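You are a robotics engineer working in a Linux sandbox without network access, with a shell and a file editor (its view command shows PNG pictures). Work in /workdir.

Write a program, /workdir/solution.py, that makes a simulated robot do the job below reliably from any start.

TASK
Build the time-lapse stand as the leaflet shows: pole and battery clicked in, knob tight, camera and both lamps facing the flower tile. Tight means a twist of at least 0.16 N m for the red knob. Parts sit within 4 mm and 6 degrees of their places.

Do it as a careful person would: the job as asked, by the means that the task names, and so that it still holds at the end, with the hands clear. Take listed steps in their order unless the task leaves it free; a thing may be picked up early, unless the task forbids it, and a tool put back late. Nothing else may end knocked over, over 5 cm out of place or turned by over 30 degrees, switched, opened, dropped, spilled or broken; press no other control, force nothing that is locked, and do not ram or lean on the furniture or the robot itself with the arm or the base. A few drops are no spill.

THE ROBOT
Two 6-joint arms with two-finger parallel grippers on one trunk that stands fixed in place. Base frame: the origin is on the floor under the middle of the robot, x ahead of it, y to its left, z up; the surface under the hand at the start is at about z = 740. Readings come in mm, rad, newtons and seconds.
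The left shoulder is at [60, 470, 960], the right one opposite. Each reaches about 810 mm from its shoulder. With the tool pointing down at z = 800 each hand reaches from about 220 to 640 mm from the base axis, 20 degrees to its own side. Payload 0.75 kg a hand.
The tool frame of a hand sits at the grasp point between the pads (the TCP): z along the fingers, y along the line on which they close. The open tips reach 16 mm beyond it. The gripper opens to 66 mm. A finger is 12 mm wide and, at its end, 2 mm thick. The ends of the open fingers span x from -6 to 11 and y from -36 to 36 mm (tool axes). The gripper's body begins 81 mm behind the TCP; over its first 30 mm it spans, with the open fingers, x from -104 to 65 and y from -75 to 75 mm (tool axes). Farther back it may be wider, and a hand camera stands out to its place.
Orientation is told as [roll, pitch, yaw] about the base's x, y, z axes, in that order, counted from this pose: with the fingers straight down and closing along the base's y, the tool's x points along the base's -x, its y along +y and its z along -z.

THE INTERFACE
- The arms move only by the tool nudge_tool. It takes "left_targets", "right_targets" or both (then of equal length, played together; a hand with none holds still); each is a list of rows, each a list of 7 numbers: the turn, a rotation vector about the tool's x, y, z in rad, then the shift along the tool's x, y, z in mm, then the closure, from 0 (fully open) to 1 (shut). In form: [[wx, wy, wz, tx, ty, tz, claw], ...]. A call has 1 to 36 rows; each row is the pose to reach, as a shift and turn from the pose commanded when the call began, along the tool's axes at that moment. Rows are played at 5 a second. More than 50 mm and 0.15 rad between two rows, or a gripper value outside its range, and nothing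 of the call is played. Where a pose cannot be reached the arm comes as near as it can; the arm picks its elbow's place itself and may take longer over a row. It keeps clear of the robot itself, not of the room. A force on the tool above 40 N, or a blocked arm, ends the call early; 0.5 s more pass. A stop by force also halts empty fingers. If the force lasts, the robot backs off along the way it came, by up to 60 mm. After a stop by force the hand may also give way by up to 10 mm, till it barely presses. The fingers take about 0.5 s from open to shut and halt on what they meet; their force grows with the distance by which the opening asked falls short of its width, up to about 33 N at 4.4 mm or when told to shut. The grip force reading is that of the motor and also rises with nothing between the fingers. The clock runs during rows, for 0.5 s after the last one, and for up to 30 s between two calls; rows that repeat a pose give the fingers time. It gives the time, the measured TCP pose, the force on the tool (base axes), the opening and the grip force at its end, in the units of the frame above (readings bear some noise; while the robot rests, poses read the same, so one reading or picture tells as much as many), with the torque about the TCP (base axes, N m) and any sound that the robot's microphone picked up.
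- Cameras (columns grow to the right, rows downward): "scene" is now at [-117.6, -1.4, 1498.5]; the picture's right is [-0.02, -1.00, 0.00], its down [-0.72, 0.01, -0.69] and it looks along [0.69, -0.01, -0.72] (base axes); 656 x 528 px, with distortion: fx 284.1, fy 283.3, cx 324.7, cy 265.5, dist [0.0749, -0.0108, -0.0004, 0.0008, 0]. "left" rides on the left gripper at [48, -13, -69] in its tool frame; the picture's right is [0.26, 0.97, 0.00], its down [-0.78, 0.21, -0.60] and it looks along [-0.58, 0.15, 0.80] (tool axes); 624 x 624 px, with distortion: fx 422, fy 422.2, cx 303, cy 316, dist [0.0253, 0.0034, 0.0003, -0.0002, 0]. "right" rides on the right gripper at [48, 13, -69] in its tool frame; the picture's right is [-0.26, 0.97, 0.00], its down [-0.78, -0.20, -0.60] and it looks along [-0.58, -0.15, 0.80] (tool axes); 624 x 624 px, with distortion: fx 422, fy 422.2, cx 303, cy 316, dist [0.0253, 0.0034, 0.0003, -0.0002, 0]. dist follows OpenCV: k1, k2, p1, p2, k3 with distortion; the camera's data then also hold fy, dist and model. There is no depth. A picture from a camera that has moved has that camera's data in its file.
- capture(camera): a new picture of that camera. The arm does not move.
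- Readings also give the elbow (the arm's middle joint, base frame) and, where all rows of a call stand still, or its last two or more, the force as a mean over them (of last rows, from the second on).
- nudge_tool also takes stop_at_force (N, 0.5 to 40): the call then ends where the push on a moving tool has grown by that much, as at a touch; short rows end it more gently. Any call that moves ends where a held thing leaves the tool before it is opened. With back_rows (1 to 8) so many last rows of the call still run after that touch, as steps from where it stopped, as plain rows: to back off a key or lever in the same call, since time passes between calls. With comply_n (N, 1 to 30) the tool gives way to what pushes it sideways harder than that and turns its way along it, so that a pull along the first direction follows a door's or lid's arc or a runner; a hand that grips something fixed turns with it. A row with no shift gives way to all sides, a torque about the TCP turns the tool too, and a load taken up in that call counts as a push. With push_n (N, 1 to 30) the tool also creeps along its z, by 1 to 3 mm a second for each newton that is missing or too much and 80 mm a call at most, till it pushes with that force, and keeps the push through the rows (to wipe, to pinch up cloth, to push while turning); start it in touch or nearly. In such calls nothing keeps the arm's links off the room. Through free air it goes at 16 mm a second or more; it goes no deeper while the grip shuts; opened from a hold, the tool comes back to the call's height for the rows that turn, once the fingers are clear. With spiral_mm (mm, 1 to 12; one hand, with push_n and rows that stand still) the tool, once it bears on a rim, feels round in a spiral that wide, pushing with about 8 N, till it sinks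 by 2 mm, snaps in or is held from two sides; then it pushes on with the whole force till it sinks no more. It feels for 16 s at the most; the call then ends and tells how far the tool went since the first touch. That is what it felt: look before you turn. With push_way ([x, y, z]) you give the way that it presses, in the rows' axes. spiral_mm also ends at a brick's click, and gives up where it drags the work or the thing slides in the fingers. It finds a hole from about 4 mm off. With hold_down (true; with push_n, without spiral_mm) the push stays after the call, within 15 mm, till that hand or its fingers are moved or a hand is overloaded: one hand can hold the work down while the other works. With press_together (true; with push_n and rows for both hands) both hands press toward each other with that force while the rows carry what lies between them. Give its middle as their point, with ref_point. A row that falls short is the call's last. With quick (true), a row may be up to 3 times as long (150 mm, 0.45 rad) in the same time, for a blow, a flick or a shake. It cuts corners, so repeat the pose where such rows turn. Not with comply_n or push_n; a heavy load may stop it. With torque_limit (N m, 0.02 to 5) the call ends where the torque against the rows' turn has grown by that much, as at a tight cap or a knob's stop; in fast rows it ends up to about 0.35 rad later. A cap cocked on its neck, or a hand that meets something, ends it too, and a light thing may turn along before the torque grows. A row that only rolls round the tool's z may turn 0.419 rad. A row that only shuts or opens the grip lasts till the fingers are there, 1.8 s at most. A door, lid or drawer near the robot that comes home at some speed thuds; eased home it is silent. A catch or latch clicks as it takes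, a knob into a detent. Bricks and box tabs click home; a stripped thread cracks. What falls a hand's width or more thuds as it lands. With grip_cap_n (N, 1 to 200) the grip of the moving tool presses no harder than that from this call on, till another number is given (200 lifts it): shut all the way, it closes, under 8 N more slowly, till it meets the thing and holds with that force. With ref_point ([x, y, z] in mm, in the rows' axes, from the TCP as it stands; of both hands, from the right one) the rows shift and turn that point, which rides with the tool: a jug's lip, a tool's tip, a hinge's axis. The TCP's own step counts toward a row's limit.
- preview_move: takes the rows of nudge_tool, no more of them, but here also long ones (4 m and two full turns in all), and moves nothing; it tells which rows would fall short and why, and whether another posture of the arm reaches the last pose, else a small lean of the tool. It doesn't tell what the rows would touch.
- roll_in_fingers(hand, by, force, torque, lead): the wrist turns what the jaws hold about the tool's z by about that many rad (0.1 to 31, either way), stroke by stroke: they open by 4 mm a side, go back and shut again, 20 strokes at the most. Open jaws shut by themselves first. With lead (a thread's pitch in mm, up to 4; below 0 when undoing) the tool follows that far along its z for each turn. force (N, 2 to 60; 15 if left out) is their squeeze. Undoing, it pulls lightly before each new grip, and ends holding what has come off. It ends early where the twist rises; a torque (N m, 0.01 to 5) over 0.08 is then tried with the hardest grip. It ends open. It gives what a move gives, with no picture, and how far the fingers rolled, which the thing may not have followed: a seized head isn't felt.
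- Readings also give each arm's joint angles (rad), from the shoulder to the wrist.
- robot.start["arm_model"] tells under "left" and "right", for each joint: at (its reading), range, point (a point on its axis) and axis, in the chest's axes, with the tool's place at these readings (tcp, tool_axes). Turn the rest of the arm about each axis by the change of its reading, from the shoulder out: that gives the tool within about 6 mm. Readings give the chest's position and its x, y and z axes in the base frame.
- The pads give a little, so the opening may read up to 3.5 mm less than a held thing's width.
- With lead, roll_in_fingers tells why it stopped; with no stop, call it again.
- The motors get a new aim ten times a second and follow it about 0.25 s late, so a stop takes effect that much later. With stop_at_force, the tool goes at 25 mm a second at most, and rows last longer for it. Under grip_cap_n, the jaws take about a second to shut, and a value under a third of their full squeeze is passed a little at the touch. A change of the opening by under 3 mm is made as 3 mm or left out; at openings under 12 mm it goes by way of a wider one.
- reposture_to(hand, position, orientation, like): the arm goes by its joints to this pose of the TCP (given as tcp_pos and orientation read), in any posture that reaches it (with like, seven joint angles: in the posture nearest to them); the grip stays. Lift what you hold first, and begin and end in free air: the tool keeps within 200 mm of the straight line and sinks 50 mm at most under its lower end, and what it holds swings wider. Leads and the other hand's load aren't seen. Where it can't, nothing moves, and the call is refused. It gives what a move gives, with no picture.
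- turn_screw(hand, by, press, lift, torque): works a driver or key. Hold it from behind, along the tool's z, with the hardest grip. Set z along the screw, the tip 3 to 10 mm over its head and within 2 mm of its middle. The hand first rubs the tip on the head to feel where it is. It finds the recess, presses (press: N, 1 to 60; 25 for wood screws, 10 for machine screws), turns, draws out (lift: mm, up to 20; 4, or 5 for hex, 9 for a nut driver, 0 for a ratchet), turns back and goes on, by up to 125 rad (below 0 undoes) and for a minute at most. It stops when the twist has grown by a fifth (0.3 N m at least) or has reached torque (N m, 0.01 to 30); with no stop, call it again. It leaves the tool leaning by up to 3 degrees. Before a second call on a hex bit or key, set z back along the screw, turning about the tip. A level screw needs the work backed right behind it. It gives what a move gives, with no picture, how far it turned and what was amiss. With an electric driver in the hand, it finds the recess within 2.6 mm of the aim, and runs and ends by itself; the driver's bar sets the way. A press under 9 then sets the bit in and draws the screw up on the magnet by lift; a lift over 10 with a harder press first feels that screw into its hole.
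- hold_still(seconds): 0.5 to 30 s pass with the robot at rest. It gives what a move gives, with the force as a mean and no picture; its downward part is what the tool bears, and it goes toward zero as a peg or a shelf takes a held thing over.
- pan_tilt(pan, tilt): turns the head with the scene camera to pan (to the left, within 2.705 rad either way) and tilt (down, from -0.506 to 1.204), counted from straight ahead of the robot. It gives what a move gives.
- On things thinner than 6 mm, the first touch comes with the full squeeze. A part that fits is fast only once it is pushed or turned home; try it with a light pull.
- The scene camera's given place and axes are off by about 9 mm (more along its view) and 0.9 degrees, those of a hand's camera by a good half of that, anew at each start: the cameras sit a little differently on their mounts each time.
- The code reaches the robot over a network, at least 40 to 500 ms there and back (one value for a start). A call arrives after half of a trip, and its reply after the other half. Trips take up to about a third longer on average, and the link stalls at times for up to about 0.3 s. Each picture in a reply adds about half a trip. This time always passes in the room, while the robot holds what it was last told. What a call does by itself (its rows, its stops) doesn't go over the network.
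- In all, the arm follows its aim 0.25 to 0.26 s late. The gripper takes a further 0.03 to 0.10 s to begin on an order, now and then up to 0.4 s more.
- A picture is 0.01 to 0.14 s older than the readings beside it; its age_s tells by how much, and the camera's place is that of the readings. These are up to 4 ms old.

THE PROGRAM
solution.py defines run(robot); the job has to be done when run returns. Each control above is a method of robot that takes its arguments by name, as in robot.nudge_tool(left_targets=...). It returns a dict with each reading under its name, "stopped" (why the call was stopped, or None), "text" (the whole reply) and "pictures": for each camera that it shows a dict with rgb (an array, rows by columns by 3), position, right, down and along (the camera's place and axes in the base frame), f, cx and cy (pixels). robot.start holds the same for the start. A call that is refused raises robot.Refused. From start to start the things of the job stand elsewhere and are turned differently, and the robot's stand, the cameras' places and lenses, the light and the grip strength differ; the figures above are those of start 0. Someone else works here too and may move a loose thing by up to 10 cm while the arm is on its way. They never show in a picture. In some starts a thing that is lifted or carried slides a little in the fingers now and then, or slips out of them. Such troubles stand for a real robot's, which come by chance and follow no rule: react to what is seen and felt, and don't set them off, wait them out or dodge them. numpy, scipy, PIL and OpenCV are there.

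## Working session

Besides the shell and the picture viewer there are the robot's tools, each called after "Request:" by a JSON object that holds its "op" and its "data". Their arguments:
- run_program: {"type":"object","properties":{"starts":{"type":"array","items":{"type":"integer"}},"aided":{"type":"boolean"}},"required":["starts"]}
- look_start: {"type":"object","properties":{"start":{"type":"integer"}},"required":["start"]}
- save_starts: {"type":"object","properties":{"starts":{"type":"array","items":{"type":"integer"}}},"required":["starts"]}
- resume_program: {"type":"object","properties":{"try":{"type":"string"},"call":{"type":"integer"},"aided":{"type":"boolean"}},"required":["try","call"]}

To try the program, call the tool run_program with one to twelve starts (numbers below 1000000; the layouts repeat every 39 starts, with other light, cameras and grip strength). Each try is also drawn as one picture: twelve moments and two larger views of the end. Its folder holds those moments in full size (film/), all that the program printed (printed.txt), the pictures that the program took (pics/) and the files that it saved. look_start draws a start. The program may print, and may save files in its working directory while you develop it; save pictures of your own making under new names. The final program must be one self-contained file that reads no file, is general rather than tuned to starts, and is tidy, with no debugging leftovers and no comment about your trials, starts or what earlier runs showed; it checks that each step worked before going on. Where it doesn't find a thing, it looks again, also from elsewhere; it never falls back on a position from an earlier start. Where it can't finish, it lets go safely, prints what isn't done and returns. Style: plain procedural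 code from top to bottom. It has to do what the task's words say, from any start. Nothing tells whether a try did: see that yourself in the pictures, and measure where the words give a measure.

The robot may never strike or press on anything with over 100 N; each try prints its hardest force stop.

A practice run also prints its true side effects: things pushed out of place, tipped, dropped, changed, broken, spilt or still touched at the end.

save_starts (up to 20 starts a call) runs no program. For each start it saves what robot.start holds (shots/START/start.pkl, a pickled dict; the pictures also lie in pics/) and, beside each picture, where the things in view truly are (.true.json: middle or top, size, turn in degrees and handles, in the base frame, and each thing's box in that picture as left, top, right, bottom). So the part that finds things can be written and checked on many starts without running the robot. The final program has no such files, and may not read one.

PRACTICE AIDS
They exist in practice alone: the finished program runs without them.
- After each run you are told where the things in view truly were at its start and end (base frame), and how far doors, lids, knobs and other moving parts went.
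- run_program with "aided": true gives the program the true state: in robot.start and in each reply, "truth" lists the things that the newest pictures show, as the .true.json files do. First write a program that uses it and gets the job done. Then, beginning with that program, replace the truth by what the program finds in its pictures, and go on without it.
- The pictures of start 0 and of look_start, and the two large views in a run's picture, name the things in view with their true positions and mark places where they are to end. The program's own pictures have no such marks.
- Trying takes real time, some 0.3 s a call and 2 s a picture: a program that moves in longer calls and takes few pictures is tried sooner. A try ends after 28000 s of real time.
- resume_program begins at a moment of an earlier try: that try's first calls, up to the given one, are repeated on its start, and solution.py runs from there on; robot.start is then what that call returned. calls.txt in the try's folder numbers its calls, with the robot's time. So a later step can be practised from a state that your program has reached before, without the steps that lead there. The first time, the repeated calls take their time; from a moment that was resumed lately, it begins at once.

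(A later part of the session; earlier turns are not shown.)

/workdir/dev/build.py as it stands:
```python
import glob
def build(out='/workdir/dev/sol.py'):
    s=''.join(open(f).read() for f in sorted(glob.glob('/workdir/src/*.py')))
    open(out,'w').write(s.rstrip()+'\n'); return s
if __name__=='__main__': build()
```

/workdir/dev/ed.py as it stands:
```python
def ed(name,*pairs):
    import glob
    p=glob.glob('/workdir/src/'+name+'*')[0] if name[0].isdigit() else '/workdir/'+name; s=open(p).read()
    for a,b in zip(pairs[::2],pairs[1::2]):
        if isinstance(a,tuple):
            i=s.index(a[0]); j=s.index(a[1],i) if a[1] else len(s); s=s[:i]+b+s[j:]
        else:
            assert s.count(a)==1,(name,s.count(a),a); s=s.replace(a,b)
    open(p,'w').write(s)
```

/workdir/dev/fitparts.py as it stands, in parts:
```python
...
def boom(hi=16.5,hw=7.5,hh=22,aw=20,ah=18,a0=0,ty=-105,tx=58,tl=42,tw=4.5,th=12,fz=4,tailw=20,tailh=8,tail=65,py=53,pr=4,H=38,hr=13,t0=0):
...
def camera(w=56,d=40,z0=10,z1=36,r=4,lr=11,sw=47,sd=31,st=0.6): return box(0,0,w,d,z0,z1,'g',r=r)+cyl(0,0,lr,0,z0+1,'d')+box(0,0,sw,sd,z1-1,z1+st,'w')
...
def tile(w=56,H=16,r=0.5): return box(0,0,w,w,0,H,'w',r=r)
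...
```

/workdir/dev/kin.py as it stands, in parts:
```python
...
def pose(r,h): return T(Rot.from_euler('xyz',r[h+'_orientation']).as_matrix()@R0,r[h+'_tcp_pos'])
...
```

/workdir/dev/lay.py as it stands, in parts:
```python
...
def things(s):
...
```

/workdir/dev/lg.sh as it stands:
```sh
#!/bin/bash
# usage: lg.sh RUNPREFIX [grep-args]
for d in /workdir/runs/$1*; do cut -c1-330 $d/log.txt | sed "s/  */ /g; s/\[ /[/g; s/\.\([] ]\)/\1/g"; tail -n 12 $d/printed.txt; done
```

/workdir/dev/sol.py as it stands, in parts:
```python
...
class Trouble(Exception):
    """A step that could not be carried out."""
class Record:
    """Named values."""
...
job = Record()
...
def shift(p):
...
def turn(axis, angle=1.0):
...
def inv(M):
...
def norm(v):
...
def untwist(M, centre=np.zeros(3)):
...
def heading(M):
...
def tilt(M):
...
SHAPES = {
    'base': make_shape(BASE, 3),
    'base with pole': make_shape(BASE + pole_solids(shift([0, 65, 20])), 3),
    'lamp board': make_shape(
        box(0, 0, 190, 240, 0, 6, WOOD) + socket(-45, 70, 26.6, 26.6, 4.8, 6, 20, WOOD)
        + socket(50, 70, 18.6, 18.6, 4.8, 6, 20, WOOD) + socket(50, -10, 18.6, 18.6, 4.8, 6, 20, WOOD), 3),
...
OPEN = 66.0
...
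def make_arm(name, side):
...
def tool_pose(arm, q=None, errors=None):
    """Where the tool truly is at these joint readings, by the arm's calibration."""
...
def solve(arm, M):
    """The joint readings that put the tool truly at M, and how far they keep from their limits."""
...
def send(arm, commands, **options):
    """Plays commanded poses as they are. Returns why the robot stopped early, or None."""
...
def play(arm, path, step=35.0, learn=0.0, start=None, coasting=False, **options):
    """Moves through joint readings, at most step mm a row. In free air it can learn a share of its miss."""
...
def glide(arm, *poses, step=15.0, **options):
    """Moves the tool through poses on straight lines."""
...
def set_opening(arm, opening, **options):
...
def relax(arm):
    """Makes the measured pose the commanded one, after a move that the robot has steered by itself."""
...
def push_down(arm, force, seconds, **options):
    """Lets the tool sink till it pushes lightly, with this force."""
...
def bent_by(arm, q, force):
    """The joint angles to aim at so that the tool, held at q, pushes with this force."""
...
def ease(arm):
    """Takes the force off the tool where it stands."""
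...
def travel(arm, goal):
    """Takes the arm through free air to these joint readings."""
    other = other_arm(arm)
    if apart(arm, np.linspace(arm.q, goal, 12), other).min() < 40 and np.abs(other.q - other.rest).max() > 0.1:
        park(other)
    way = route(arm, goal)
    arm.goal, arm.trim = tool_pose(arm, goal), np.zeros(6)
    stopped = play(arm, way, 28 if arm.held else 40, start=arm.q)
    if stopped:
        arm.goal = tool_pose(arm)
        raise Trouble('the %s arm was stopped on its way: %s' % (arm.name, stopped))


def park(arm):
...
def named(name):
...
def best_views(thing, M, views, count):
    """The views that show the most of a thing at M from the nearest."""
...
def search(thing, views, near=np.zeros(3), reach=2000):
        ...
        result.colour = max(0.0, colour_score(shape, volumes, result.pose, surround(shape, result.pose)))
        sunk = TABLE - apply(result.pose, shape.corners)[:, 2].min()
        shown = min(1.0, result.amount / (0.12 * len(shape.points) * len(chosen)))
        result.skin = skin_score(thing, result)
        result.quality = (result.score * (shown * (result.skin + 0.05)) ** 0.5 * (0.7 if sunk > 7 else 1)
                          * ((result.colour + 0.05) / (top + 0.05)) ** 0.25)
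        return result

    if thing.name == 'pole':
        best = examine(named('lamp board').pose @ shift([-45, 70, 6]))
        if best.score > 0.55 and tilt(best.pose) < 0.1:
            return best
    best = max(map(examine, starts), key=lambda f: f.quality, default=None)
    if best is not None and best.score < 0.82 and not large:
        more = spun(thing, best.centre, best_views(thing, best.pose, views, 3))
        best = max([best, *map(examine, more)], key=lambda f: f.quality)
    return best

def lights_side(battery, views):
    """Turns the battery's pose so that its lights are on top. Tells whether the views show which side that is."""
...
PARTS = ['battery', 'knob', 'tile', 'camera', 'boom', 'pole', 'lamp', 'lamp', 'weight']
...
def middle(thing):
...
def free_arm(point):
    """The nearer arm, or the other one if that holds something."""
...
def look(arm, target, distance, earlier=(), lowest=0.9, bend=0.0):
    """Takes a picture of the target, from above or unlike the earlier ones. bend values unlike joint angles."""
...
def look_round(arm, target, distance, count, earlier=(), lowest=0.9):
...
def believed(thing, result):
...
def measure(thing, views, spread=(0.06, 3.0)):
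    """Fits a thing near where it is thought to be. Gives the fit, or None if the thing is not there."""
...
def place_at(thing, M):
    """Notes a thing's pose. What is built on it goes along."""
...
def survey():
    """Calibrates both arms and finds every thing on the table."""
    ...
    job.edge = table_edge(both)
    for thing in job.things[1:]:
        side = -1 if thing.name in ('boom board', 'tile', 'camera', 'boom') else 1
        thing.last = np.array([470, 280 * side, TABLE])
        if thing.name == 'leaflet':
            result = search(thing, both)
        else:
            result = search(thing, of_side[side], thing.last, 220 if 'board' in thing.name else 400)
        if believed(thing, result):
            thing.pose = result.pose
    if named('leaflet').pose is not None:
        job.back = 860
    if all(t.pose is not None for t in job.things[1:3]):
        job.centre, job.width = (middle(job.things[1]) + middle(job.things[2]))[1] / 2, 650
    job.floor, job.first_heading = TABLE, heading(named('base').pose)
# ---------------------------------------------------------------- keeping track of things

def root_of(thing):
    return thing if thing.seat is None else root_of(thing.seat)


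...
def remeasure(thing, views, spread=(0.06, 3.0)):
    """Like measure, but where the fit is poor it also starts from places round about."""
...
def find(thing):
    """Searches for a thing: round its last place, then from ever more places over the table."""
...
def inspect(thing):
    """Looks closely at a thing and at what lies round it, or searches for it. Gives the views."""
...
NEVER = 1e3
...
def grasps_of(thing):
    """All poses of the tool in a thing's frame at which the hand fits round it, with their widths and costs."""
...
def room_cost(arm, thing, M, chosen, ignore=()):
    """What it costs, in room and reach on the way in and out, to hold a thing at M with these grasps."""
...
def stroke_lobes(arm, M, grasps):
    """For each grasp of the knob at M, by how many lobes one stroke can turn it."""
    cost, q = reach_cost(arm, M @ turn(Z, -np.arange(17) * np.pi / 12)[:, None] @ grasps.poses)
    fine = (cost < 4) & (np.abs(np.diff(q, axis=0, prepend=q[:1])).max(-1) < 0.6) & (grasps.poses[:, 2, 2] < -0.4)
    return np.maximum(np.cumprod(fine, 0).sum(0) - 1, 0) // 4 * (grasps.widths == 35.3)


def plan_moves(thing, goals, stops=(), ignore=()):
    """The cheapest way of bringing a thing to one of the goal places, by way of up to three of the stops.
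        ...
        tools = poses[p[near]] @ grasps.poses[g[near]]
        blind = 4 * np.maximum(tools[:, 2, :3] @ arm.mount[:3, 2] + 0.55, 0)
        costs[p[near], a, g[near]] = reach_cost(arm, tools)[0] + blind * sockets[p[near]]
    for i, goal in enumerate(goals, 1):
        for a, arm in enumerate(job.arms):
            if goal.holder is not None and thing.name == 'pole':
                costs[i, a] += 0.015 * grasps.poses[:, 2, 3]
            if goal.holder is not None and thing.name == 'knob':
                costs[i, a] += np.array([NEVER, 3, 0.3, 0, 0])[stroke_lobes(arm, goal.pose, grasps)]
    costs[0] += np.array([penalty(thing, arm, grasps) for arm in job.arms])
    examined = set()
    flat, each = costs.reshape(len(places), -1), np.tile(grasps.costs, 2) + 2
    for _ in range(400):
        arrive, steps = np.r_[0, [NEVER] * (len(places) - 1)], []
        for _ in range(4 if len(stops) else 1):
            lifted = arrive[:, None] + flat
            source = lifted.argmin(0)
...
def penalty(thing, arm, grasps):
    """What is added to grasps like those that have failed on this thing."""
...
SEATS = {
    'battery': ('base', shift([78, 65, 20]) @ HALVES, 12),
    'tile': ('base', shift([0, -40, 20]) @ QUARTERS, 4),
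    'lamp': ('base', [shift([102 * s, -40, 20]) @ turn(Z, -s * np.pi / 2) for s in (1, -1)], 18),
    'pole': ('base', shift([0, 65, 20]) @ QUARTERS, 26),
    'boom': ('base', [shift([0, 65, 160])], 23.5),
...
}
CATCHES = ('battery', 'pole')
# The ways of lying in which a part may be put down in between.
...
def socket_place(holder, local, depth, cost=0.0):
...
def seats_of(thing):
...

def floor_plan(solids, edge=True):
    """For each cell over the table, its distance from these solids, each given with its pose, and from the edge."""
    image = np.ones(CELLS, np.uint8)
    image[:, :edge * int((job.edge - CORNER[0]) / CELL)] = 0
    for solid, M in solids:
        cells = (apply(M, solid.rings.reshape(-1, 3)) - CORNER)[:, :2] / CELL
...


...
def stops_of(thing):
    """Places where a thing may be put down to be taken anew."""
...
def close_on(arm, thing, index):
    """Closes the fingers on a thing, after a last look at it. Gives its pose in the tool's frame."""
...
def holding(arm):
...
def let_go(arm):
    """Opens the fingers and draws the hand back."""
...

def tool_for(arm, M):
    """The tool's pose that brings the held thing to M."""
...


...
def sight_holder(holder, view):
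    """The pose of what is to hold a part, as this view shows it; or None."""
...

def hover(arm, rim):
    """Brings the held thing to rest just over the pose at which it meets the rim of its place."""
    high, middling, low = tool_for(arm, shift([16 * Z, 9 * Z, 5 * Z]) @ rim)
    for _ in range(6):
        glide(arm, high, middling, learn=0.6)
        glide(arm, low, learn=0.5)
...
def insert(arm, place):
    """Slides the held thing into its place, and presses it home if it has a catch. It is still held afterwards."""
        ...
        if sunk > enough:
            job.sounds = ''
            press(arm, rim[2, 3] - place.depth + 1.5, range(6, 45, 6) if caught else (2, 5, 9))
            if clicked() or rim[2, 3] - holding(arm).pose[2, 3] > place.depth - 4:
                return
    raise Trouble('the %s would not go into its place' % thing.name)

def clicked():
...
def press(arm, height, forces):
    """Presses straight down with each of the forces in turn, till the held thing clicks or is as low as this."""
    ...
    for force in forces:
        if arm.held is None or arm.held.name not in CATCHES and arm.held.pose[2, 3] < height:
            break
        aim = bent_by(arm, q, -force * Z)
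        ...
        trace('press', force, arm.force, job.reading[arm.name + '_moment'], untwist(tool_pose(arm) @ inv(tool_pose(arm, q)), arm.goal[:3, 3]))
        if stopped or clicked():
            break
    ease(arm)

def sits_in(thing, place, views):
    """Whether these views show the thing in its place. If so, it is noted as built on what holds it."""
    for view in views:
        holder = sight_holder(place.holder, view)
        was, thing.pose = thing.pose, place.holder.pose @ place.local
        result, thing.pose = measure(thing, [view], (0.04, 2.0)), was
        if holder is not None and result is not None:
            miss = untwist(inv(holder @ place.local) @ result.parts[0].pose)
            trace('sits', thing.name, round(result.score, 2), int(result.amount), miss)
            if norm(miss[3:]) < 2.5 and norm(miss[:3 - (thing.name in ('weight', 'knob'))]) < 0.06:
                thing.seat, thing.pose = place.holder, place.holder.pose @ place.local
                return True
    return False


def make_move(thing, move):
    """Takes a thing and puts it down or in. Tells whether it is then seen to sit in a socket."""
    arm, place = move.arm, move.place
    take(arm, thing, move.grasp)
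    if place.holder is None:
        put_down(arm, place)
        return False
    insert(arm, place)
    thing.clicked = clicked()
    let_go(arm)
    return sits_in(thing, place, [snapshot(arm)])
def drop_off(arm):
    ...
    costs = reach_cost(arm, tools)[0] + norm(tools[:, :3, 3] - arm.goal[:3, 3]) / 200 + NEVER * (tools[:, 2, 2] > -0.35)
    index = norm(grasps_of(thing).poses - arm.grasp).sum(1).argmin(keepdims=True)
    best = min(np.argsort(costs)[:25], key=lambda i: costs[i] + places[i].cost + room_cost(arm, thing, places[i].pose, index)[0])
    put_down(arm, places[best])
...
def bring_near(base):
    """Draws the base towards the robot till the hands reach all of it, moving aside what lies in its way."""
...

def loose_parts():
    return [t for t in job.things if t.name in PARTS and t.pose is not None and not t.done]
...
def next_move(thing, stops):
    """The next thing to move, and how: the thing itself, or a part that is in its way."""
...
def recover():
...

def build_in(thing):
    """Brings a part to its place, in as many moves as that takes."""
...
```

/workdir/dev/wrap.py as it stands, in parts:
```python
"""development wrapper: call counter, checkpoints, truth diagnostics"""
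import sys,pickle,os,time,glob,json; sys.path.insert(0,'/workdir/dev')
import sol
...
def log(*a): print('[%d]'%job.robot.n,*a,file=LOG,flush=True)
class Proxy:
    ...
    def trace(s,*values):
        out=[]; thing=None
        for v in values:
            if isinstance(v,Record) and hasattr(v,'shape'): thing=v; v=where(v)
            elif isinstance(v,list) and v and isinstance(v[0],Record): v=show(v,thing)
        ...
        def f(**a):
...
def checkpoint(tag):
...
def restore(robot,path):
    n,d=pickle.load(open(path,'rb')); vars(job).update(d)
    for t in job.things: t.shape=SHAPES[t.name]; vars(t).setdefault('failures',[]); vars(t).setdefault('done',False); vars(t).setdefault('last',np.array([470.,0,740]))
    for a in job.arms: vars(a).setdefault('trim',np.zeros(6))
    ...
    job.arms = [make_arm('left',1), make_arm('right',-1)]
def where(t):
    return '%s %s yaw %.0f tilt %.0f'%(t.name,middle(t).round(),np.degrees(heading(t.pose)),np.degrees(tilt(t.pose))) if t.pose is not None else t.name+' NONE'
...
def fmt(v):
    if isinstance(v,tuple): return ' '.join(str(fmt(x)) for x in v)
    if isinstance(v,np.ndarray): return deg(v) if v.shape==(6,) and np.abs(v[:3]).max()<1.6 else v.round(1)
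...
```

```bash
cd /workdir; cat > src/87_screwing.py <<'EOF'


# ---------------------------------------------------------------- screwing the knob down

TIGHT, KNOB_GRIP = 0.3, 18


def stroke(arm, knob, lobes, push, rows=12):
    """Turns the gripped knob clockwise by so many lobes. Gives the angle at which it resisted, or None."""
    M = tool_pose(arm) @ arm.grip
    M = shift(M[:3, 3]) @ turn(Z, heading(M))
    way = tool_for(arm, M @ turn(Z, -np.linspace(0, lobes * np.pi / 3, abs(lobes) * rows + 1)[1:]))
    stopped = play(arm, [bent_by(arm, q, -push * Z) for q in solve(arm, way)[0]], torque_limit=TIGHT)
    turned = heading(inv(tool_pose(arm) @ arm.grip) @ M)
    trace('stroke', lobes, np.degrees(turned), (tool_pose(arm) @ arm.grip - M)[:3, 3], arm.force, job.reading[arm.name + '_moment'], arm.opening)
    knob.pose = M @ turn(Z, -turned)
    ease(arm)
    return abs(turned) if stopped and 'torque' in stopped else None


def best_stroke(knob):
    """The arm and grasp that turn the knob farthest with the most upright hand, and by how many lobes."""
    grasps, options = grasps_of(knob), []
    for arm in job.arms:
        lobes = stroke_lobes(arm, knob.pose, grasps)
        chosen = np.flatnonzero(lobes)
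        costs = 6 / lobes[chosen] + 10 * (1 + grasps.poses[chosen, 2, 2]) + penalty(knob, arm, grasps)[chosen]
        for k in range(4):
            i = np.flatnonzero(lobes[chosen] >= k)
            if len(i):
                room = room_cost(arm, knob, knob.pose @ turn(Z, -k * np.pi / 3), chosen[i])
                costs[i] += room / (lobes[chosen[i]] + 1) + NEVER * (room >= NEVER)
        options += [(cost, arm, g, lobes[g]) for cost, g in zip(costs, chosen) if cost < NEVER]
    if not options:
        raise Trouble('no hand can turn the knob')
    return min(options, key=lambda option: option[0])[1:]


def start_thread(arm, place):
    """Sets the held knob on its stud and gives it a first turn."""
    knob, grasps = arm.held, grasps_of(arm.held)
    lobes = stroke_lobes(arm, place.pose, grasps)[grasp_index(arm)]
    push_down(arm, 2, 2)
    relax(arm)
    trace('knob down', untwist(inv(place.pose) @ holding(arm).pose), arm.force)
    holding(arm)
    arm.held = None
    stroke(arm, knob, max(lobes, 1), 2.0)


def knob_offset(knob):
    """Where the knob is from its place on the boom."""
    return (inv(named('boom').pose) @ knob.pose)[:3, 3] - SEATS['knob'][1][0][:3, 3]


def screw_down(knob):
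    """Turns the knob, stroke by stroke, till it lies on the boom and twice resists at once."""
    resisted = 0
    try:
        for count in range(45):
            arm, grasp, lobes = best_stroke(knob)
            set_opening(arm, OPEN, grip_cap_n=KNOB_GRIP)
            try:
                arm.grip = close_on(arm, knob, grasp)
            except Trouble:
                knob.failures.append((arm, grasp))
                raise
            height = knob_offset(knob)[2]
            trace('turn', count, arm.name, np.degrees(np.pi - tilt(arm.goal)), knob_offset(knob))
            angle = stroke(arm, knob, 1, 0, 24) if resisted else stroke(arm, knob, lobes, 2 * (height > 6))
            if angle is not None and height > 5:
                stroke(arm, knob, -1, 0)
                angle = None
            let_go(arm)
            resisted = 0 if angle is None else resisted + 1 if angle < 0.35 else 1
            if resisted == 2:
                return
            if norm(knob_offset(knob)[:2]) > 5:
                raise Trouble('the stand has shifted')
        raise Trouble('the knob does not get tight')
    finally:
        for arm in job.arms:
            send(arm, arm.command[None], grip_cap_n=200)
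EOF
cat > src/95_main.py <<'EOF'


def assemble():
    """Takes the leaflet's steps in their order."""
    base = named('base')
    for name in ORDER:
        while waiting := [t for t in job.things if t.name == name and not t.done]:
            if not named('pole').done:
                bring_near(base)
            if len(waiting) > 1 and all(t.pose is not None for t in waiting):
                waiting.sort(key=lambda t: plan_moves(t, seats_of(t), stops_of(t))[0])
            build_in(waiting[0])
            trace('DONE', waiting[0])
            if name == 'pole':
                base.shape, waiting[0].pose, waiting[0].seat = SHAPES['base with pole'], None, None


def check_stand():
    """Looks at every part once more. One that is not in its place counts as not done."""
    views = []
    for thing in job.things:
        if thing.done and thing.pose is not None:
            place, own = seat_at(thing), []
            while not sits_in(thing, place, own[-1:] or best_views(thing, thing.pose, views, 2)):
                if len(own) == 4:
                    trace('NOT SEEN AT THE END', thing)
                    thing.done, thing.seat = False, None
                    break
                own.append(look(free_arm(middle(thing)), middle(thing), 260, own, 0.7))
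            views += own


def run(robot):
    job.robot, job.reading, job.random, job.things = robot, robot.start, np.random.default_rng(0), []
    job.floor, job.back, job.centre, job.width, job.sounds = 925, 610, 0, 590, ''
    job.arms = [make_arm('left', 1), make_arm('right', -1)]
    finish(survey)


def finish(survey):
    robot = job.robot
    try:
        survey()
        for _ in range(2):
            assemble()
            check_stand()
            if all(t.done for t in job.things if t.name in PARTS):
                break
    except (Trouble, robot.Refused) as trouble:
        print('Stopped:', trouble)
        recover()
    for arm in job.arms:
        try:
            park(arm)
        except Trouble as trouble:
            print('Not drawn back:', trouble)
    missing = [t.name for t in job.things if t.name in PARTS and not t.done]
    print('Not done: ' + ', '.join(missing) if missing else 'The stand is built.')
EOF
cat > /tmp/e.py <<'EOF'
import sys; sys.path.insert(0,'/workdir/dev')
from ed import ed
ed('70',"turn(Z, -np.arange(17) * np.pi / 12)","turn(Z, -np.arange(13) * np.pi / 12)","np.array([NEVER, 3, 0.3, 0, 0])","np.array([NEVER, 3, 0.3, 0])")
ed('72',"""def floor_plan(""",'''def seat_at(thing):
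    """The place of its own in which a thing seems to be, or None."""
    for place in seats_of(thing):
        miss = untwist(inv(place.pose) @ thing.pose)
        if norm(miss[3:5]) < 6 and abs(miss[5]) < 6 + 8 * (thing.name == 'knob') and norm(miss[:3]) < 0.55:
            return place
    return None


def floor_plan(''',
"CATCHES = ('battery', 'pole')","CATCHES, ROUND = ('battery', 'pole'), ('knob', 'weight')")
ed('80',"""def tool_for(""",'''def grasp_index(arm):
    return norm(grasps_of(arm.held).poses - arm.grasp).sum(1).argmin()


def tool_for(''',
"    index = norm(grasps_of(thing).poses - arm.grasp).sum(1).argmin(keepdims=True)\n","    index = np.array([grasp_index(arm)])\n",
"""        hover(arm, rim)
""","""        hover(arm, rim)
        if thing.name == 'knob':
            return start_thread(arm, socket_place(Record(pose=seen), place.local, 0))
        job.sounds = ''
""",
"""            job.sounds = ''
            press(""","""            press(""",
"""            if clicked() or rim[2, 3] - holding(arm).pose[2, 3] > place.depth - 4:
                return
""","""            trace('pressed', thing.name, clicked(), place.depth - rim[2, 3] + holding(arm).pose[2, 3])
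            if clicked() or rim[2, 3] - holding(arm).pose[2, 3] > place.depth - 4:
                return
""",
"""        if arm.held is None or arm.held.name not in CATCHES and arm.held.pose[2, 3] < height:
""","""        if arm.held is None or (clicked() if arm.held.name in CATCHES else arm.held.pose[2, 3] < height):
""",
"        if stopped or clicked():\n","        if stopped:\n",
("def sits_in(","def make_move"),'''def sits_in(thing, place, views):
    """Whether one of these views shows the thing in its place. If so, it is noted as built on what holds it."""
    local = place.local
    if thing.name == 'knob':
        local = shift((inv(place.holder.pose) @ thing.pose)[2, 3] * Z) @ turn(Z, heading(inv(place.holder.pose) @ thing.pose))
    for view in views:
        holder = sight_holder(place.holder, view)
        if holder is None:
            continue
        was, thing.pose = thing.pose, holder @ local
        result, thing.pose = measure(thing, [view], (0.04, 2.0)), was
        trace('sits?', thing.name, job.last_fit)
        if result is not None:
            miss = untwist(inv(holder @ local) @ result.parts[0].pose)
            trace('sits', thing.name, round(result.score, 2), int(result.amount), miss)
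            if norm(miss[3:5]) < 2.5 and abs(miss[5]) < 3 and norm(miss[:3 - (thing.name in ROUND)]) < 0.07:
                thing.seat, thing.pose = place.holder, place.holder.pose @ local
                return True
    return False


''',
"""    thing.clicked = clicked()
""","")
ed('90',("def build_in(",None),'''def check_lights(battery, views):
    for _ in range(4):
        if lights_side(battery, views):
            break
        views.append(look(free_arm(middle(battery)), middle(battery), 200, views, 0.6))
    trace('lights', _, battery)


def build_in(thing):
    """Brings a part to its place, in as many moves as that takes."""
    for _ in range(16):
        trace('CHECKPOINT')
        moved = move = None
        try:
            if thing.seat is not None and thing.name == 'knob':
                inspect(root_of(thing))
                thing.seat = None
            views = inspect(thing)
            if thing.name == 'battery':
                check_lights(thing, views)
            place = seat_at(thing)
            if place is None or not sits_in(thing, place, views):
                moved, move = next_move(thing, stops_of(thing))
                if moved is not thing:
                    inspect(moved)
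                if not make_move(moved, move) or seat_at(thing) is None:
                    continue
            if thing.name == 'knob':
                move = None
                screw_down(thing)
            thing.done = True
            return
        except Trouble as trouble:
            trace('TROUBLE', trouble)
            if move is not None:
                moved.failures.append((move.arm, move.grasp))
            recover()
    raise Trouble('the %s is not in its place' % thing.name)
''',"def loose_parts","ORDER = ['battery', 'tile', 'lamp', 'pole', 'boom', 'knob', 'camera', 'weight']\n\n\ndef loose_parts")
ed('64',"""        if believed(thing, result):
            thing.pose = result.pose
    if named""","""        trace('survey', thing.name, result and (result.score, result.skin, result.amount))
        if believed(thing, result):
            thing.pose = result.pose
    if named""",
"""heading(named('base').pose)
""","""heading(named('base').pose)
    for thing in job.things:
        if thing.pose is None and thing.name != 'leaflet':
            find(thing)
        trace('found', thing)
""")
ed('60',"    if thing.name == 'pole':\n","    if thing.name == 'pole' and named('lamp board').pose is not None:\n")
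ed('dev/wrap.py',"""        out=[]; thing=None
""","""        out=[]; thing=None
        if values[0]=='CHECKPOINT': return checkpoint(str(s.n))
""",
"    for t in job.things: t.shape=SHAPES[t.name];","    for t in job.things: t.shape=SHAPES['base with pole' if t.name=='base' and any(vars(p).get('done') for p in job.things if p.name=='pole') else t.name];",
"def where(t):","""def go(robot,ck=None):
    import traceback
    try:
        if ck: restore(robot,ck); sol.finish(lambda:None)
        else: sol.run(Proxy(robot))
    except Exception: log('CRASH',traceback.format_exc()); raise
    log('END')
def where(t):""",
"    if isinstance(v,tuple): return","    if isinstance(v,float): return round(v,2)\n    if isinstance(v,tuple): return")
EOF
python /tmp/e.py; python dev/build.py; cd /tmp && python -c "
import sys; sys.path.insert(0,'/workdir/dev')
from wrap import *
restore(None,'/workdir/runs/044_start1/ck_tight.pkl')
for t in job.things: print(where(t),t.done,t.seat and t.seat.name)
"; python --version
```

```text
base [407. -69. 763.] yaw -90 tilt 0 False None
lamp board [529. 222. 750.] yaw -76 tilt 0 False None
boom board [ 508. -314.  749.] yaw -90 tilt 0 False None
leaflet [ 836. -135.  873.] yaw -83 tilt 0 False None
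battery [ 472. -147.  778.] yaw -90 tilt 0 True base
knob [472. -80. 935.] yaw 144 tilt 0 False boom
tile [367. -69. 768.] yaw 90 tilt 0 True base
camera [ 640. -367.  758.] yaw -110 tilt 0 False None
boom [440. -69. 919.] yaw -90 tilt 0 True base
lamp [367.  26. 814.] yaw -0 tilt 0 True base
lamp [ 367. -164.  815.] yaw 180 tilt 0 True base
weight [423. 221. 757.] yaw -10 tilt 0 False None
Python 3.13.15
```

```bash
cd /workdir; cat > /tmp/e.py <<'EOF'
import sys; sys.path.insert(0,'/workdir/dev')
from ed import ed
ed('95',"""            while not sits_in(thing, place, own[-1:] or best_views(thing, thing.pose, views, 2)):
                if len(own) == 4:""","""            while place is None or not sits_in(thing, place, own[-1:] or best_views(thing, thing.pose, views, 2)):
                if place is None or len(own) == 4:""")
EOF
python /tmp/e.py; python dev/build.py; cat > solution.py <<'EOF'
import sys; sys.path.insert(0,'/workdir/dev')
from wrap import *
def run(robot):
    restore(robot,'/workdir/runs/044_start1/ck_tight.pkl')
    job.things.append(Record(name='pole',shape=SHAPES['pole'],pose=None,seat=None,done=True,failures=[],last=None))
    named('base').shape=SHAPES['base with pole']; named('knob').done=True
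    k=named('knob'); inspect(named('base'))
    k.pose=named('boom').pose@shift(24*Z)@turn(Z,heading(inv(named('boom').pose)@k.pose))
    for arm in job.arms: send(arm, arm.command[None], grip_cap_n=200)
    sol.finish(lambda:None)
EOF
```

```text
(no output)
```

Request:
{"op": "resume_program", "data": {"try": "044_start1", "call": 849}}

```text
start 1: the program ran to its end; ended at 1574 s after 108 calls; force stops 0; side effects: none; picture: runs/045_start1/film.png
truly, at the start (base frame, mm): stand base middle [563.0, -59.0, 763.0], turned -88.0 degrees; flower tile middle [539.0, -420.0, 753.0], turned -53.0 degrees; camera boom middle [460.0, -323.0, 765.0], turned -92.0 degrees; counterweight middle [425.0, 220.0, 756.0], turned -66.0 degrees; little camera middle [639.0, -369.0, 758.0], turned 70.0 degrees; little lamp middle [525.0, 202.0, 755.0], turned 107.0 degrees; little lamp middle [533.0, 138.0, 755.0], turned -91.0 degrees; orange battery middle [509.0, 261.0, 764.0], turned -76.0 degrees; square pole middle [586.0, 280.0, 833.0], turned -76.0 degrees; red knob middle [458.0, 151.0, 758.0], turned -76.0 degrees; boom and camera board middle [508.0, -315.0, 748.0], turned -90.0 degrees; pole and lamp board middle [529.0, 219.0, 750.0], turned -76.0 degrees
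truly, at the end (base frame, mm): stand base middle [408.0, -77.0, 763.0], turned -93.0 degrees; flower tile middle [368.0, -74.0, 768.0], turned 87.0 degrees; camera boom middle [441.0, -81.0, 919.0], turned -91.0 degrees; counterweight middle [524.0, -81.0, 921.0], turned 154.0 degrees; little camera middle [368.0, -80.0, 912.0], turned 90.0 degrees; little lamp middle [373.0, 21.0, 814.0], turned -3.0 degrees; little lamp middle [363.0, -170.0, 814.0], turned 177.0 degrees; orange battery middle [469.0, -159.0, 778.0], turned 86.0 degrees; square pole middle [473.0, -81.0, 847.0], turned -93.0 degrees; red knob middle [473.0, -81.0, 937.0], turned -33.0 degrees; boom and camera board middle [507.0, -315.0, 748.0], turned -90.0 degrees
The stand is built.
```

```bash
cd /workdir; dev/lg.sh 045
```

```text
[855] checkpoint 855
[859] plan camera [639 -367 759] yaw -110 tilt 1 5.32 r w56 z34 15>14 to [367 -72]S
[861] seen camera 0.98 227 [0.4 0.6 -0.1 -0.4 -0.2 -0 ]
[867] closed right 56.0 55.2 [0.2 -0.1 -0.1 0.8 0.2 0.8]
[869] grip camera 0.9 234 [-0 0.9 0 -0.1 -0 0.1]
[871] grip camera 0.92 234 [0 0.2 -0 0 0 -0.1]
[871] holder boom 0.8 53 [0 0 0.3 -0.2 -0.9 -1.6]
[875] hover 1 [-0.2 -0.2 0.1 0.4 -0.5 -0.6]
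[876] sunk {} 3.2 [0.2 0.2 -0 -0.5 1.3 -3.2] [1.8 1 2.2]
[877] nudge_tool {'push_n': 2, 'spiral_mm': 3} | the right went: [-0.1, -6.0, -0.2]
[877] sunk {'spiral_mm': 3} 6.9 [0.4 -0.1 3.4 5.1 2.2 -6.8] [2.2 5 2.2]
[880] pressed camera False 0.05
[884] holder boom None
[884] checkpoint 884
[888] holder boom 0.85 178 [-0.1 -0.2 2.7 0.8 -1 -2 ]
[888] sits? camera 0.99 0.66 201.84
[888] sits camera 0.99 201 [1 -0.2 0.4 0.6 0.3 1.1]
[888] DONE camera [366 -74 913] yaw -93 tilt 0
[888] checkpoint 888
[892] plan weight [424 221 757] yaw -10 tilt 1 11.87 l w38 z19 0>0 to [331 127]; r w38 z20 30>30 to [523 -83]S
[894] seen weight 0.8 107 [0.6 0.6 -0.1 0.1 0.2 -0.6]
[904] closed left 38 34.7 [-0.1 -0.4 -0.1 1.2 -1.2 1.4]
[906] grip weight 0.96 92 [-0 0.3 0 0.7 -0.1 -0.4]
[908] grip weight 0.75 92 [0 -0.1 0 -0 -0 -0 ]
[913] put down weight [0.2 0.2 -0.1 -1.2 2.3 0.1]
[916] checkpoint 916
[921] plan weight [328 130 750] yaw -106 tilt 0 7.03 r w38 z20 30>30 to [523 -83]S
[924] seen weight 0.64 111 [0 0.2 -0.2 -1 -1.1 -1.5]
[932] closed right 38 34.7 [0.1 0.2 0.1 -0.5 0.9 -0.7]
[934] grip weight 0.89 97 [-0 0.1 0 1 0.1 -0.1]
[936] grip weight 0.94 97 [-0 -0.1 0 0 0 -0.1]
[936] holder boom 0.94 46 [0.1 -0 0.7 0.4 2.8 0 ]
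[940] hover 1 [0.3 -0.5 0.1 0.9 0.1 2.8]
[941] sunk {} 28.1 [-0.2 -0.2 -0.1 0.8 -0.2 -28.1] [1.1 0.7 2.8]
[944] pressed weight False -1.46
[948] holder boom None
[948] checkpoint 948
[952] holder boom 0.78 189 [0.1 -0.2 2.4 -0.8 -1.4 -1.9]
[952] sits? weight 0.95 0.93 73.92
[952] sits weight 0.95 73 [-0.6 1.1 0.1 0 -0.5 2.6]
[952] DONE weight [524 -82 920] yaw 177 tilt 0
[954] holder base 0.85 362 [-0.1 0.2 -0 -0.4 -0.3 -0.2]
[954] sits? battery 0.71 0.81 74.0
[954] sits battery 0.71 74 [0 -0.1 0.3 1.3 0.4 2.5]
[954] holder boom None
[956] holder boom 0.76 214 [0.2 -0.1 2.4 -0.9 -2.1 -1.2]
[956] sits? knob 0.92 0.99 50.4
[956] sits knob 0.92 50 [-0 -0 2.4 -0.4 -0.1 2.8]
[956] holder base 0.85 362 [-0.1 0.1 -0 -0.1 -0.2 -0.2]
[956] sits? tile 0.92 0.53 107.8
[956] sits tile 0.92 107 [-0.1 -0.1 0.1 0.9 0.9 -1.4]
[956] holder boom 0.76 214 [0.2 -0.1 2.4 -0.8 -2 -1.3]
[956] sits? camera 0.78 0.6 131.74
[956] sits camera 0.78 131 [-0 -0.1 0.2 0.4 -0.1 0.5]
[956] holder base 0.81 332 [0 0 0 -0.1 0.1 0.4]
[956] sits? boom 0.76 0.88 218.8
[956] sits boom 0.76 218 [0.1 0.2 2.5 0.4 -0.5 -1.7]
[956] holder base 0.81 331 [0 0 0 0 0.2 0.4]
[956] sits? lamp 0.86 0.88 98.1
[956] sits lamp 0.86 98 [0 -0.1 -0.1 -0.4 0.8 -2 ]
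[956] holder base 0.8 339 [0 0 -0 0 0.1 0.3]
[956] sits? lamp 0.87 0.86 87.6
[956] sits lamp 0.87 87 [-0.1 -0 0.5 -0.1 -0.1 -0.6]
[956] holder boom 0.76 218 [0.2 -0.1 2.4 -0.6 -1.7 -1.5]
[956] sits? weight 0.84 0.88 82.54
[956] sits weight 0.84 82 [-0.1 0.1 0 0.6 0.1 2.6]
The stand is built.
```

View /workdir/runs/045_start1/film.png

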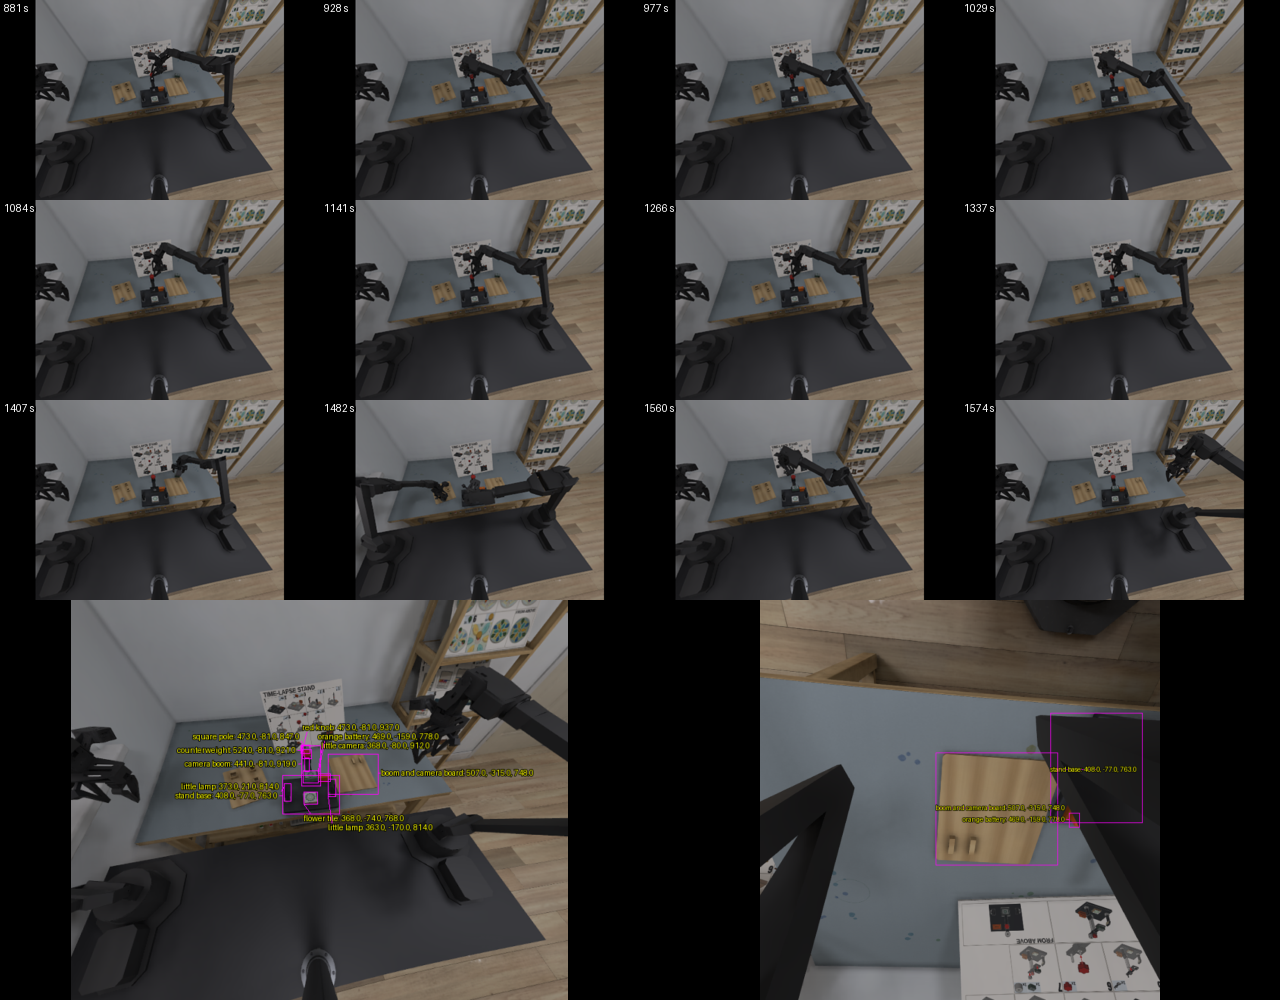

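```bash
cd /workdir; cat > /tmp/e.py <<'EOF'
import sys; sys.path.insert(0,'/workdir/dev')
from ed import ed
ed('80',"""    if holder is not root:
        result = remeasure(holder, [view], (0.01, 1.5))
""","""    if holder is not root:
        was, fits = holder.pose, []
        for swing in (0, -0.04, 0.04):
            holder.pose = was @ turn(Z, swing)
            fits.append(measure(holder, [view], (0.02, 1.5)))
        holder.pose, result = was, max(filter(None, fits), key=lambda f: f.score, default=None)
""",
"abs(miss[5]) < 3 and norm(miss[:3 - (thing.name in ROUND)]) < 0.07","abs(miss[5]) < 3.3 and norm(miss[:3 - (thing.name in ROUND)]) < 0.055")
ed('95',"def assemble():",'''def line_up(camera):
    """Swings the boom, within its play on the pole, till the camera is straight over the tile."""
    base, boom = named('base'), named('boom')
    for _ in range(4):
        trace('CHECKPOINT')
        views = look_round(free_arm(middle(camera)), middle(camera), 270, 2, lowest=1.1)
        pairs = [(sight_holder(base, view), remeasure(camera, [view])) for view in views]
        offsets = [(inv(M) @ result.parts[0].pose)[0, 3] for M, result in pairs if M is not None and result is not None]
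        trace('line up', np.array(offsets))
        if not offsets:
            continue
        if abs(np.mean(offsets)) < 2:
            return
        straight = base.pose @ SEATS['boom'][1][0]
        place_at(boom, straight @ turn(Z, np.mean(offsets) / 105))
        for move in plan_moves(camera, [Record(pose=camera.pose, holder=None, cost=0.0)])[1]:
            close_on(move.arm, camera, move.grasp)
            glide(move.arm, straight @ inv(boom.pose) @ move.arm.goal, step=2.0)
            ease(move.arm)
            let_go(move.arm)
        camera.pose = seat_at(camera).pose
        place_at(boom, straight)


def assemble():''',
"""SHAPES['base with pole'], None, None
""","""SHAPES['base with pole'], None, None
    try:
        line_up(named('camera'))
    except Trouble as trouble:
        trace('TROUBLE', trouble)
        recover()
""")
EOF
python /tmp/e.py; python dev/build.py; cat > solution.py <<'EOF'
import sys; sys.path.insert(0,'/workdir/dev')
from wrap import *
def run(robot): go(robot)
EOF
python dev/lay.py | cut -c1-220 | head -42
```

```text
0 BASE(415,-11|-89) ba(389,260|-155/90) bo(479,-193|-86) ca(682,-246|0) k(345,175|26) la(439,257|67/81) la(440,167|89/82) po(490,299|-95) ti(305,-213|-110) w(321,266|87)
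1 BASE(563,-59|-88) ba(509,261|-76) bo(460,-323|-92) ca(639,-369|70) k(458,151|-76) la(525,202|107/82) la(533,138|-91/82) po(586,280|-76) ti(539,-420|-53/8) w(425,220|-66)
2 BASE(569,42|-88) ba(521,390|103/90) bo(501,-206|94) ca(667,-244|77) k(424,272|-95) la(601,283|38/84) la(525,232|25/96) po(587,352|-95) ti(428,-299|-94) w(436,327|166)
3 BASE(445,58|-87) ba(452,371|-99/90) bo(368,-128|-88) ca(663,-281|62) k(315,320|-7) la(510,299|77/86) la(408,286|-99) po(504,367|-99) ti(319,-292|-75) w(327,385|-144)
4 BASE(502,-65|-95) ba(530,222|77/90) bo(505,-282|-95) ca(666,-228|50) k(435,148|-65) la(575,123|-76/90) la(494,149|-92) po(578,242|-92) ti(406,-400|25) w(432,273|50)
5 BASE(473,-13|176) ba(344,260|9/90) bo(408,-253|-170) ca(566,-363|69/90) k(331,183|78) la(428,344|-43/79) la(396,200|-90) po(478,295|-90) ti(288,-328|95) w(343,320|-65)
6 BASE(492,27|-90) ba(515,301|4/90) bo(393,-174|-82) ca(563,-254|-85) k(343,192|-112) la(457,217|-28/95) la(374,265|-48/82) po(478,345|-90) ti(321,-300|180) w(323,345|-90)
7 BASE(453,-27|-4) ba(482,266|86/90) bo(450,-206|-85) ca(599,-334|-15/30) k(369,223|-113) la(447,162|-1/95) la(565,205|2/83) po(528,295|-90) ti(338,-326|59) w(371,340|-174)
8 BASE(541,-85|0) ba(448,292|-76/90) bo(518,-250|-84) ca(531,-434|-109/30) k(418,177|115) la(357,88|-103/82) la(463,80|133/79) po(528,245|-90) ti(363,-391|-42) w(356,246|140)
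9 BASE(528,129|-179) ba(503,433|-16/90) bo(463,-122|-80) ca(664,-249|-74) k(554,275|55) la(576,348|70/82) la(465,356|-110/82) po(578,395|-90) ti(419,-234|-76) w(419,438|-27)
10 BASE(464,85|158) ba(369,439|100/90) bo(420,-119|-87) ca(582,-250|-110/90) k(321,283|94) la(458,309|-160/90) la(387,330|-171/91) po(482,399|-90) ti(298,-261|124/8) w(307,390|17)
11 BASE(443,-82|7) ba(328,82|90/90) bo(448,-276|85) ca(478,-365|-90) k(515,106|96) la(460,190|-136) la(382,178|-64/82) po(478,245|-90) ti(300,-422|-86/10) w(306,222|121)
12 BASE(526,-55|-20) ba(448,245|-90) bo(438,-261|-85) ca(543,-419|114/30) k(356,179|-58) la(527,122|82/82) la(552,188|90/86) po(528,245|-90) ti(395,-404|-68) w(393,274|92)
13 BASE(592,24|4) ba(531,380|-83) bo(531,-168|-91) ca(628,-296|102/3) k(500,178|66) la(585,218|56/86) la(542,285|-83) po(611,390|-83) ti(420,-273|-64) w(457,370|-83)
14 BASE(475,-12|-93) ba(444,323|-157/90) bo(380,-232|-70) ca(657,-321|-122) k(389,264|-74) la(502,183|-19/86) la(370,187|-72/86) po(536,294|-91) ti(367,-359|-100) w(371,343|155)
15 BASE(523,-55|-90) ba(530,247|-98) bo(486,-291|-84) ca(628,-344|17/30) k(420,182|92) la(569,113|50) la(515,153|-98) po(609,236|-98) ti(404,-402|-110) w(456,257|-98)
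16 BASE(411,-62|-88) ba(412,256|-92) bo(477,-279|95) ca(588,-404|-105) k(322,180|179) la(519,128|-72/79) la(428,185|117/90) po(492,253|-92) ti(302,-360|66) w(336,272|77)
17 BASE(481,-67|172) ba(396,98|-167/90) bo(368,-298|-89) ca(545,-302|-54) k(472,278|-1) la(369,222|82/82) la(304,146|175/81) po(478,229|-96) ti(286,-424|-167) w(507,153|-67)
18 BASE(457,56|-94) ba(375,323|-78/90) bo(363,-169|91) ca(522,-295|116/2) k(322,292|97) la(442,267|156/82) la(299,393|45/79) po(478,345|-90) ti(299,-311|162) w(308,210|-121)
19 BASE(408,10|-88) ba(398,295|-90) bo(406,-225|103) ca(550,-347|175) k(345,198|166) la(492,247|117/85) la(323,250|-89/85) po(478,295|-90) ti(286,-360|-8) w(340,310|-81)
20 BASE(503,37|-90) ba(472,394|-27/90) bo(420,-156|-91) ca(529,-288|-42/2) k(373,250|-90) la(526,250|-90) la(420,225|-168/79) po(528,345|-90) ti(339,-290|21) w(350,368|-168)
21 BASE(423,45|-90) ba(418,348|-75/90) bo(406,-169|-93) ca(581,-113|147) k(300,218|-109) la(476,297|75/82) la(388,207|-109/79) po(480,349|-93) ti(289,-241|95) w(328,391|-3)
22 BASE(485,-90|173) ba(448,245|-90) bo(470,-281|-83) ca(587,-361|-166/2) k(391,88|-119/53) la(514,200|-66/82) la(446,150|-90) po(528,245|-90) ti(392,-412|-29) w(447,80|32)
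23 BASE(444,34|-91) ba(413,349|24/90) bo(411,-163|-90) ca(589,-223|56) k(323,250|-90) la(510,276|61/86) la(422,195|-88/83) po(478,345|-90) ti(289,-295|-88) w(311,388|17)
24 BASE(430,-19|-92) ba(396,311|-98) bo(394,-229|-91) ca(562,-222|-110) k(346,251|-7) la(443,258|80/82) la(385,182|87/82) po(475,301|-98) ti(305,-335|98) w(322,321|-98)
25 BASE(522,-59|-84) ba(486,295|109/90) bo(461,-263|-90) ca(616,-324|106) k(398,197|-15) la(358,102|-124/82) la(462,175|-92) po(546,268|-92) ti(331,-424|112/10) w(406,290|156)
26 BASE(482,59|-2) ba(435,360|145/90) bo(398,-111|-97/7) ca(600,-250|111) k(371,288|-148) la(520,284|117/82) la(424,193|-87/83) po(528,345|-90) ti(331,-227|154/8) w(361,354|54)
27 BASE(473,-55|-90) ba(401,283|-178/90) bo(379,-242|99) ca(536,-409|71/2) k(379,183|-3) la(547,113|87/90) la(442,166|116/82) po(537,228|-93) ti(328,-408|-37/7) w(382,235|-93)
28 BASE(459,46|-92) ba(468,367|112/90) bo(429,-183|-81) ca(547,-286|45/3) k(388,301|18) la(561,244|-2/84) la(446,250|-90) po(528,345|-90) ti(344,-307|93) w(379,374|137)
29 BASE(535,-23|179) ba(431,342|-116/90) bo(378,-211|-99) ca(695,-253|156) k(392,193|-156) la(464,132|-90/82) la(408,99|-160/81) po(528,295|-90) ti(355,-346|-175) w(402,259|169)
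30 BASE(458,95|-90) ba(440,417|-169/90) bo(427,-84|92) ca(617,-181|22) k(362,340|-77) la(500,345|-90) la(420,344|-90) po(501,440|-90) ti(292,-202|-23) w(335,404|179)
31 BASE(510,-7|-89) ba(465,341|-129/90) bo(461,-213|-90) ca(567,-329|1/2) k(392,160|104) la(551,234|142/91) la(446,200|-90) po(528,295|-90) ti(327,-332|-148/7) w(406,273|-173)
32 BASE(506,2|-90) ba(608,345|173/90) bo(421,-201|79) ca(642,-195|-129) k(551,181|-88) la(623,217|123/95) la(509,239|99/82) po(578,295|-90) ti(391,-348|-140) w(468,297|93)
33 BASE(459,-60|94) ba(495,289|11/90) bo(393,-285|70) ca(669,-344|-25) k(312,268|-44) la(414,230|-29/82) la(362,114|63/85) po(489,245|-91) ti(289,-413|165) w(527,130|-16)
34 BASE(561,-72|-9) ba(418,244|-110/90) bo(513,-256|-93) ca(574,-362|-93) k(416,156|-94) la(606,150|137/93) la(457,108|73/85) po(577,241|-94) ti(451,-376|-4) w(618,287|100)
35 BASE(556,-13|175) ba(492,341|160/90) bo(521,-181|-92) ca(619,-356|-146) k(426,179|-149) la(576,200|-90) la(591,339|-156/95) po(578,295|-90) ti(385,-347|63/9) w(422,247|75)
36 BASE(483,-37|-175) ba(301,263|169/90) bo(388,-227|-98) ca(578,-354|118) k(517,134|16/90) la(463,246|-60/82) la(340,181|-15/85) po(474,295|-86) ti(301,-373|-10/11) w(314,323|-23)
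37 BASE(492,-45|-172) ba(451,235|-84) bo(485,-269|-93) ca(609,-410|-175/30) k(395,141|-83) la(499,290|106/84) la(458,141|-84) po(530,243|-84) ti(342,-418|-88/9) w(394,271|45)
38 BASE(473,95|-90) ba(462,373|-3/90) bo(541,-107|-105) ca(533,-217|125/4) k(388,283|-78) la(550,258|115/82) la(556,327|88/86) po(538,397|-94) ti(377,-257|-86) w(365,432|71)
```

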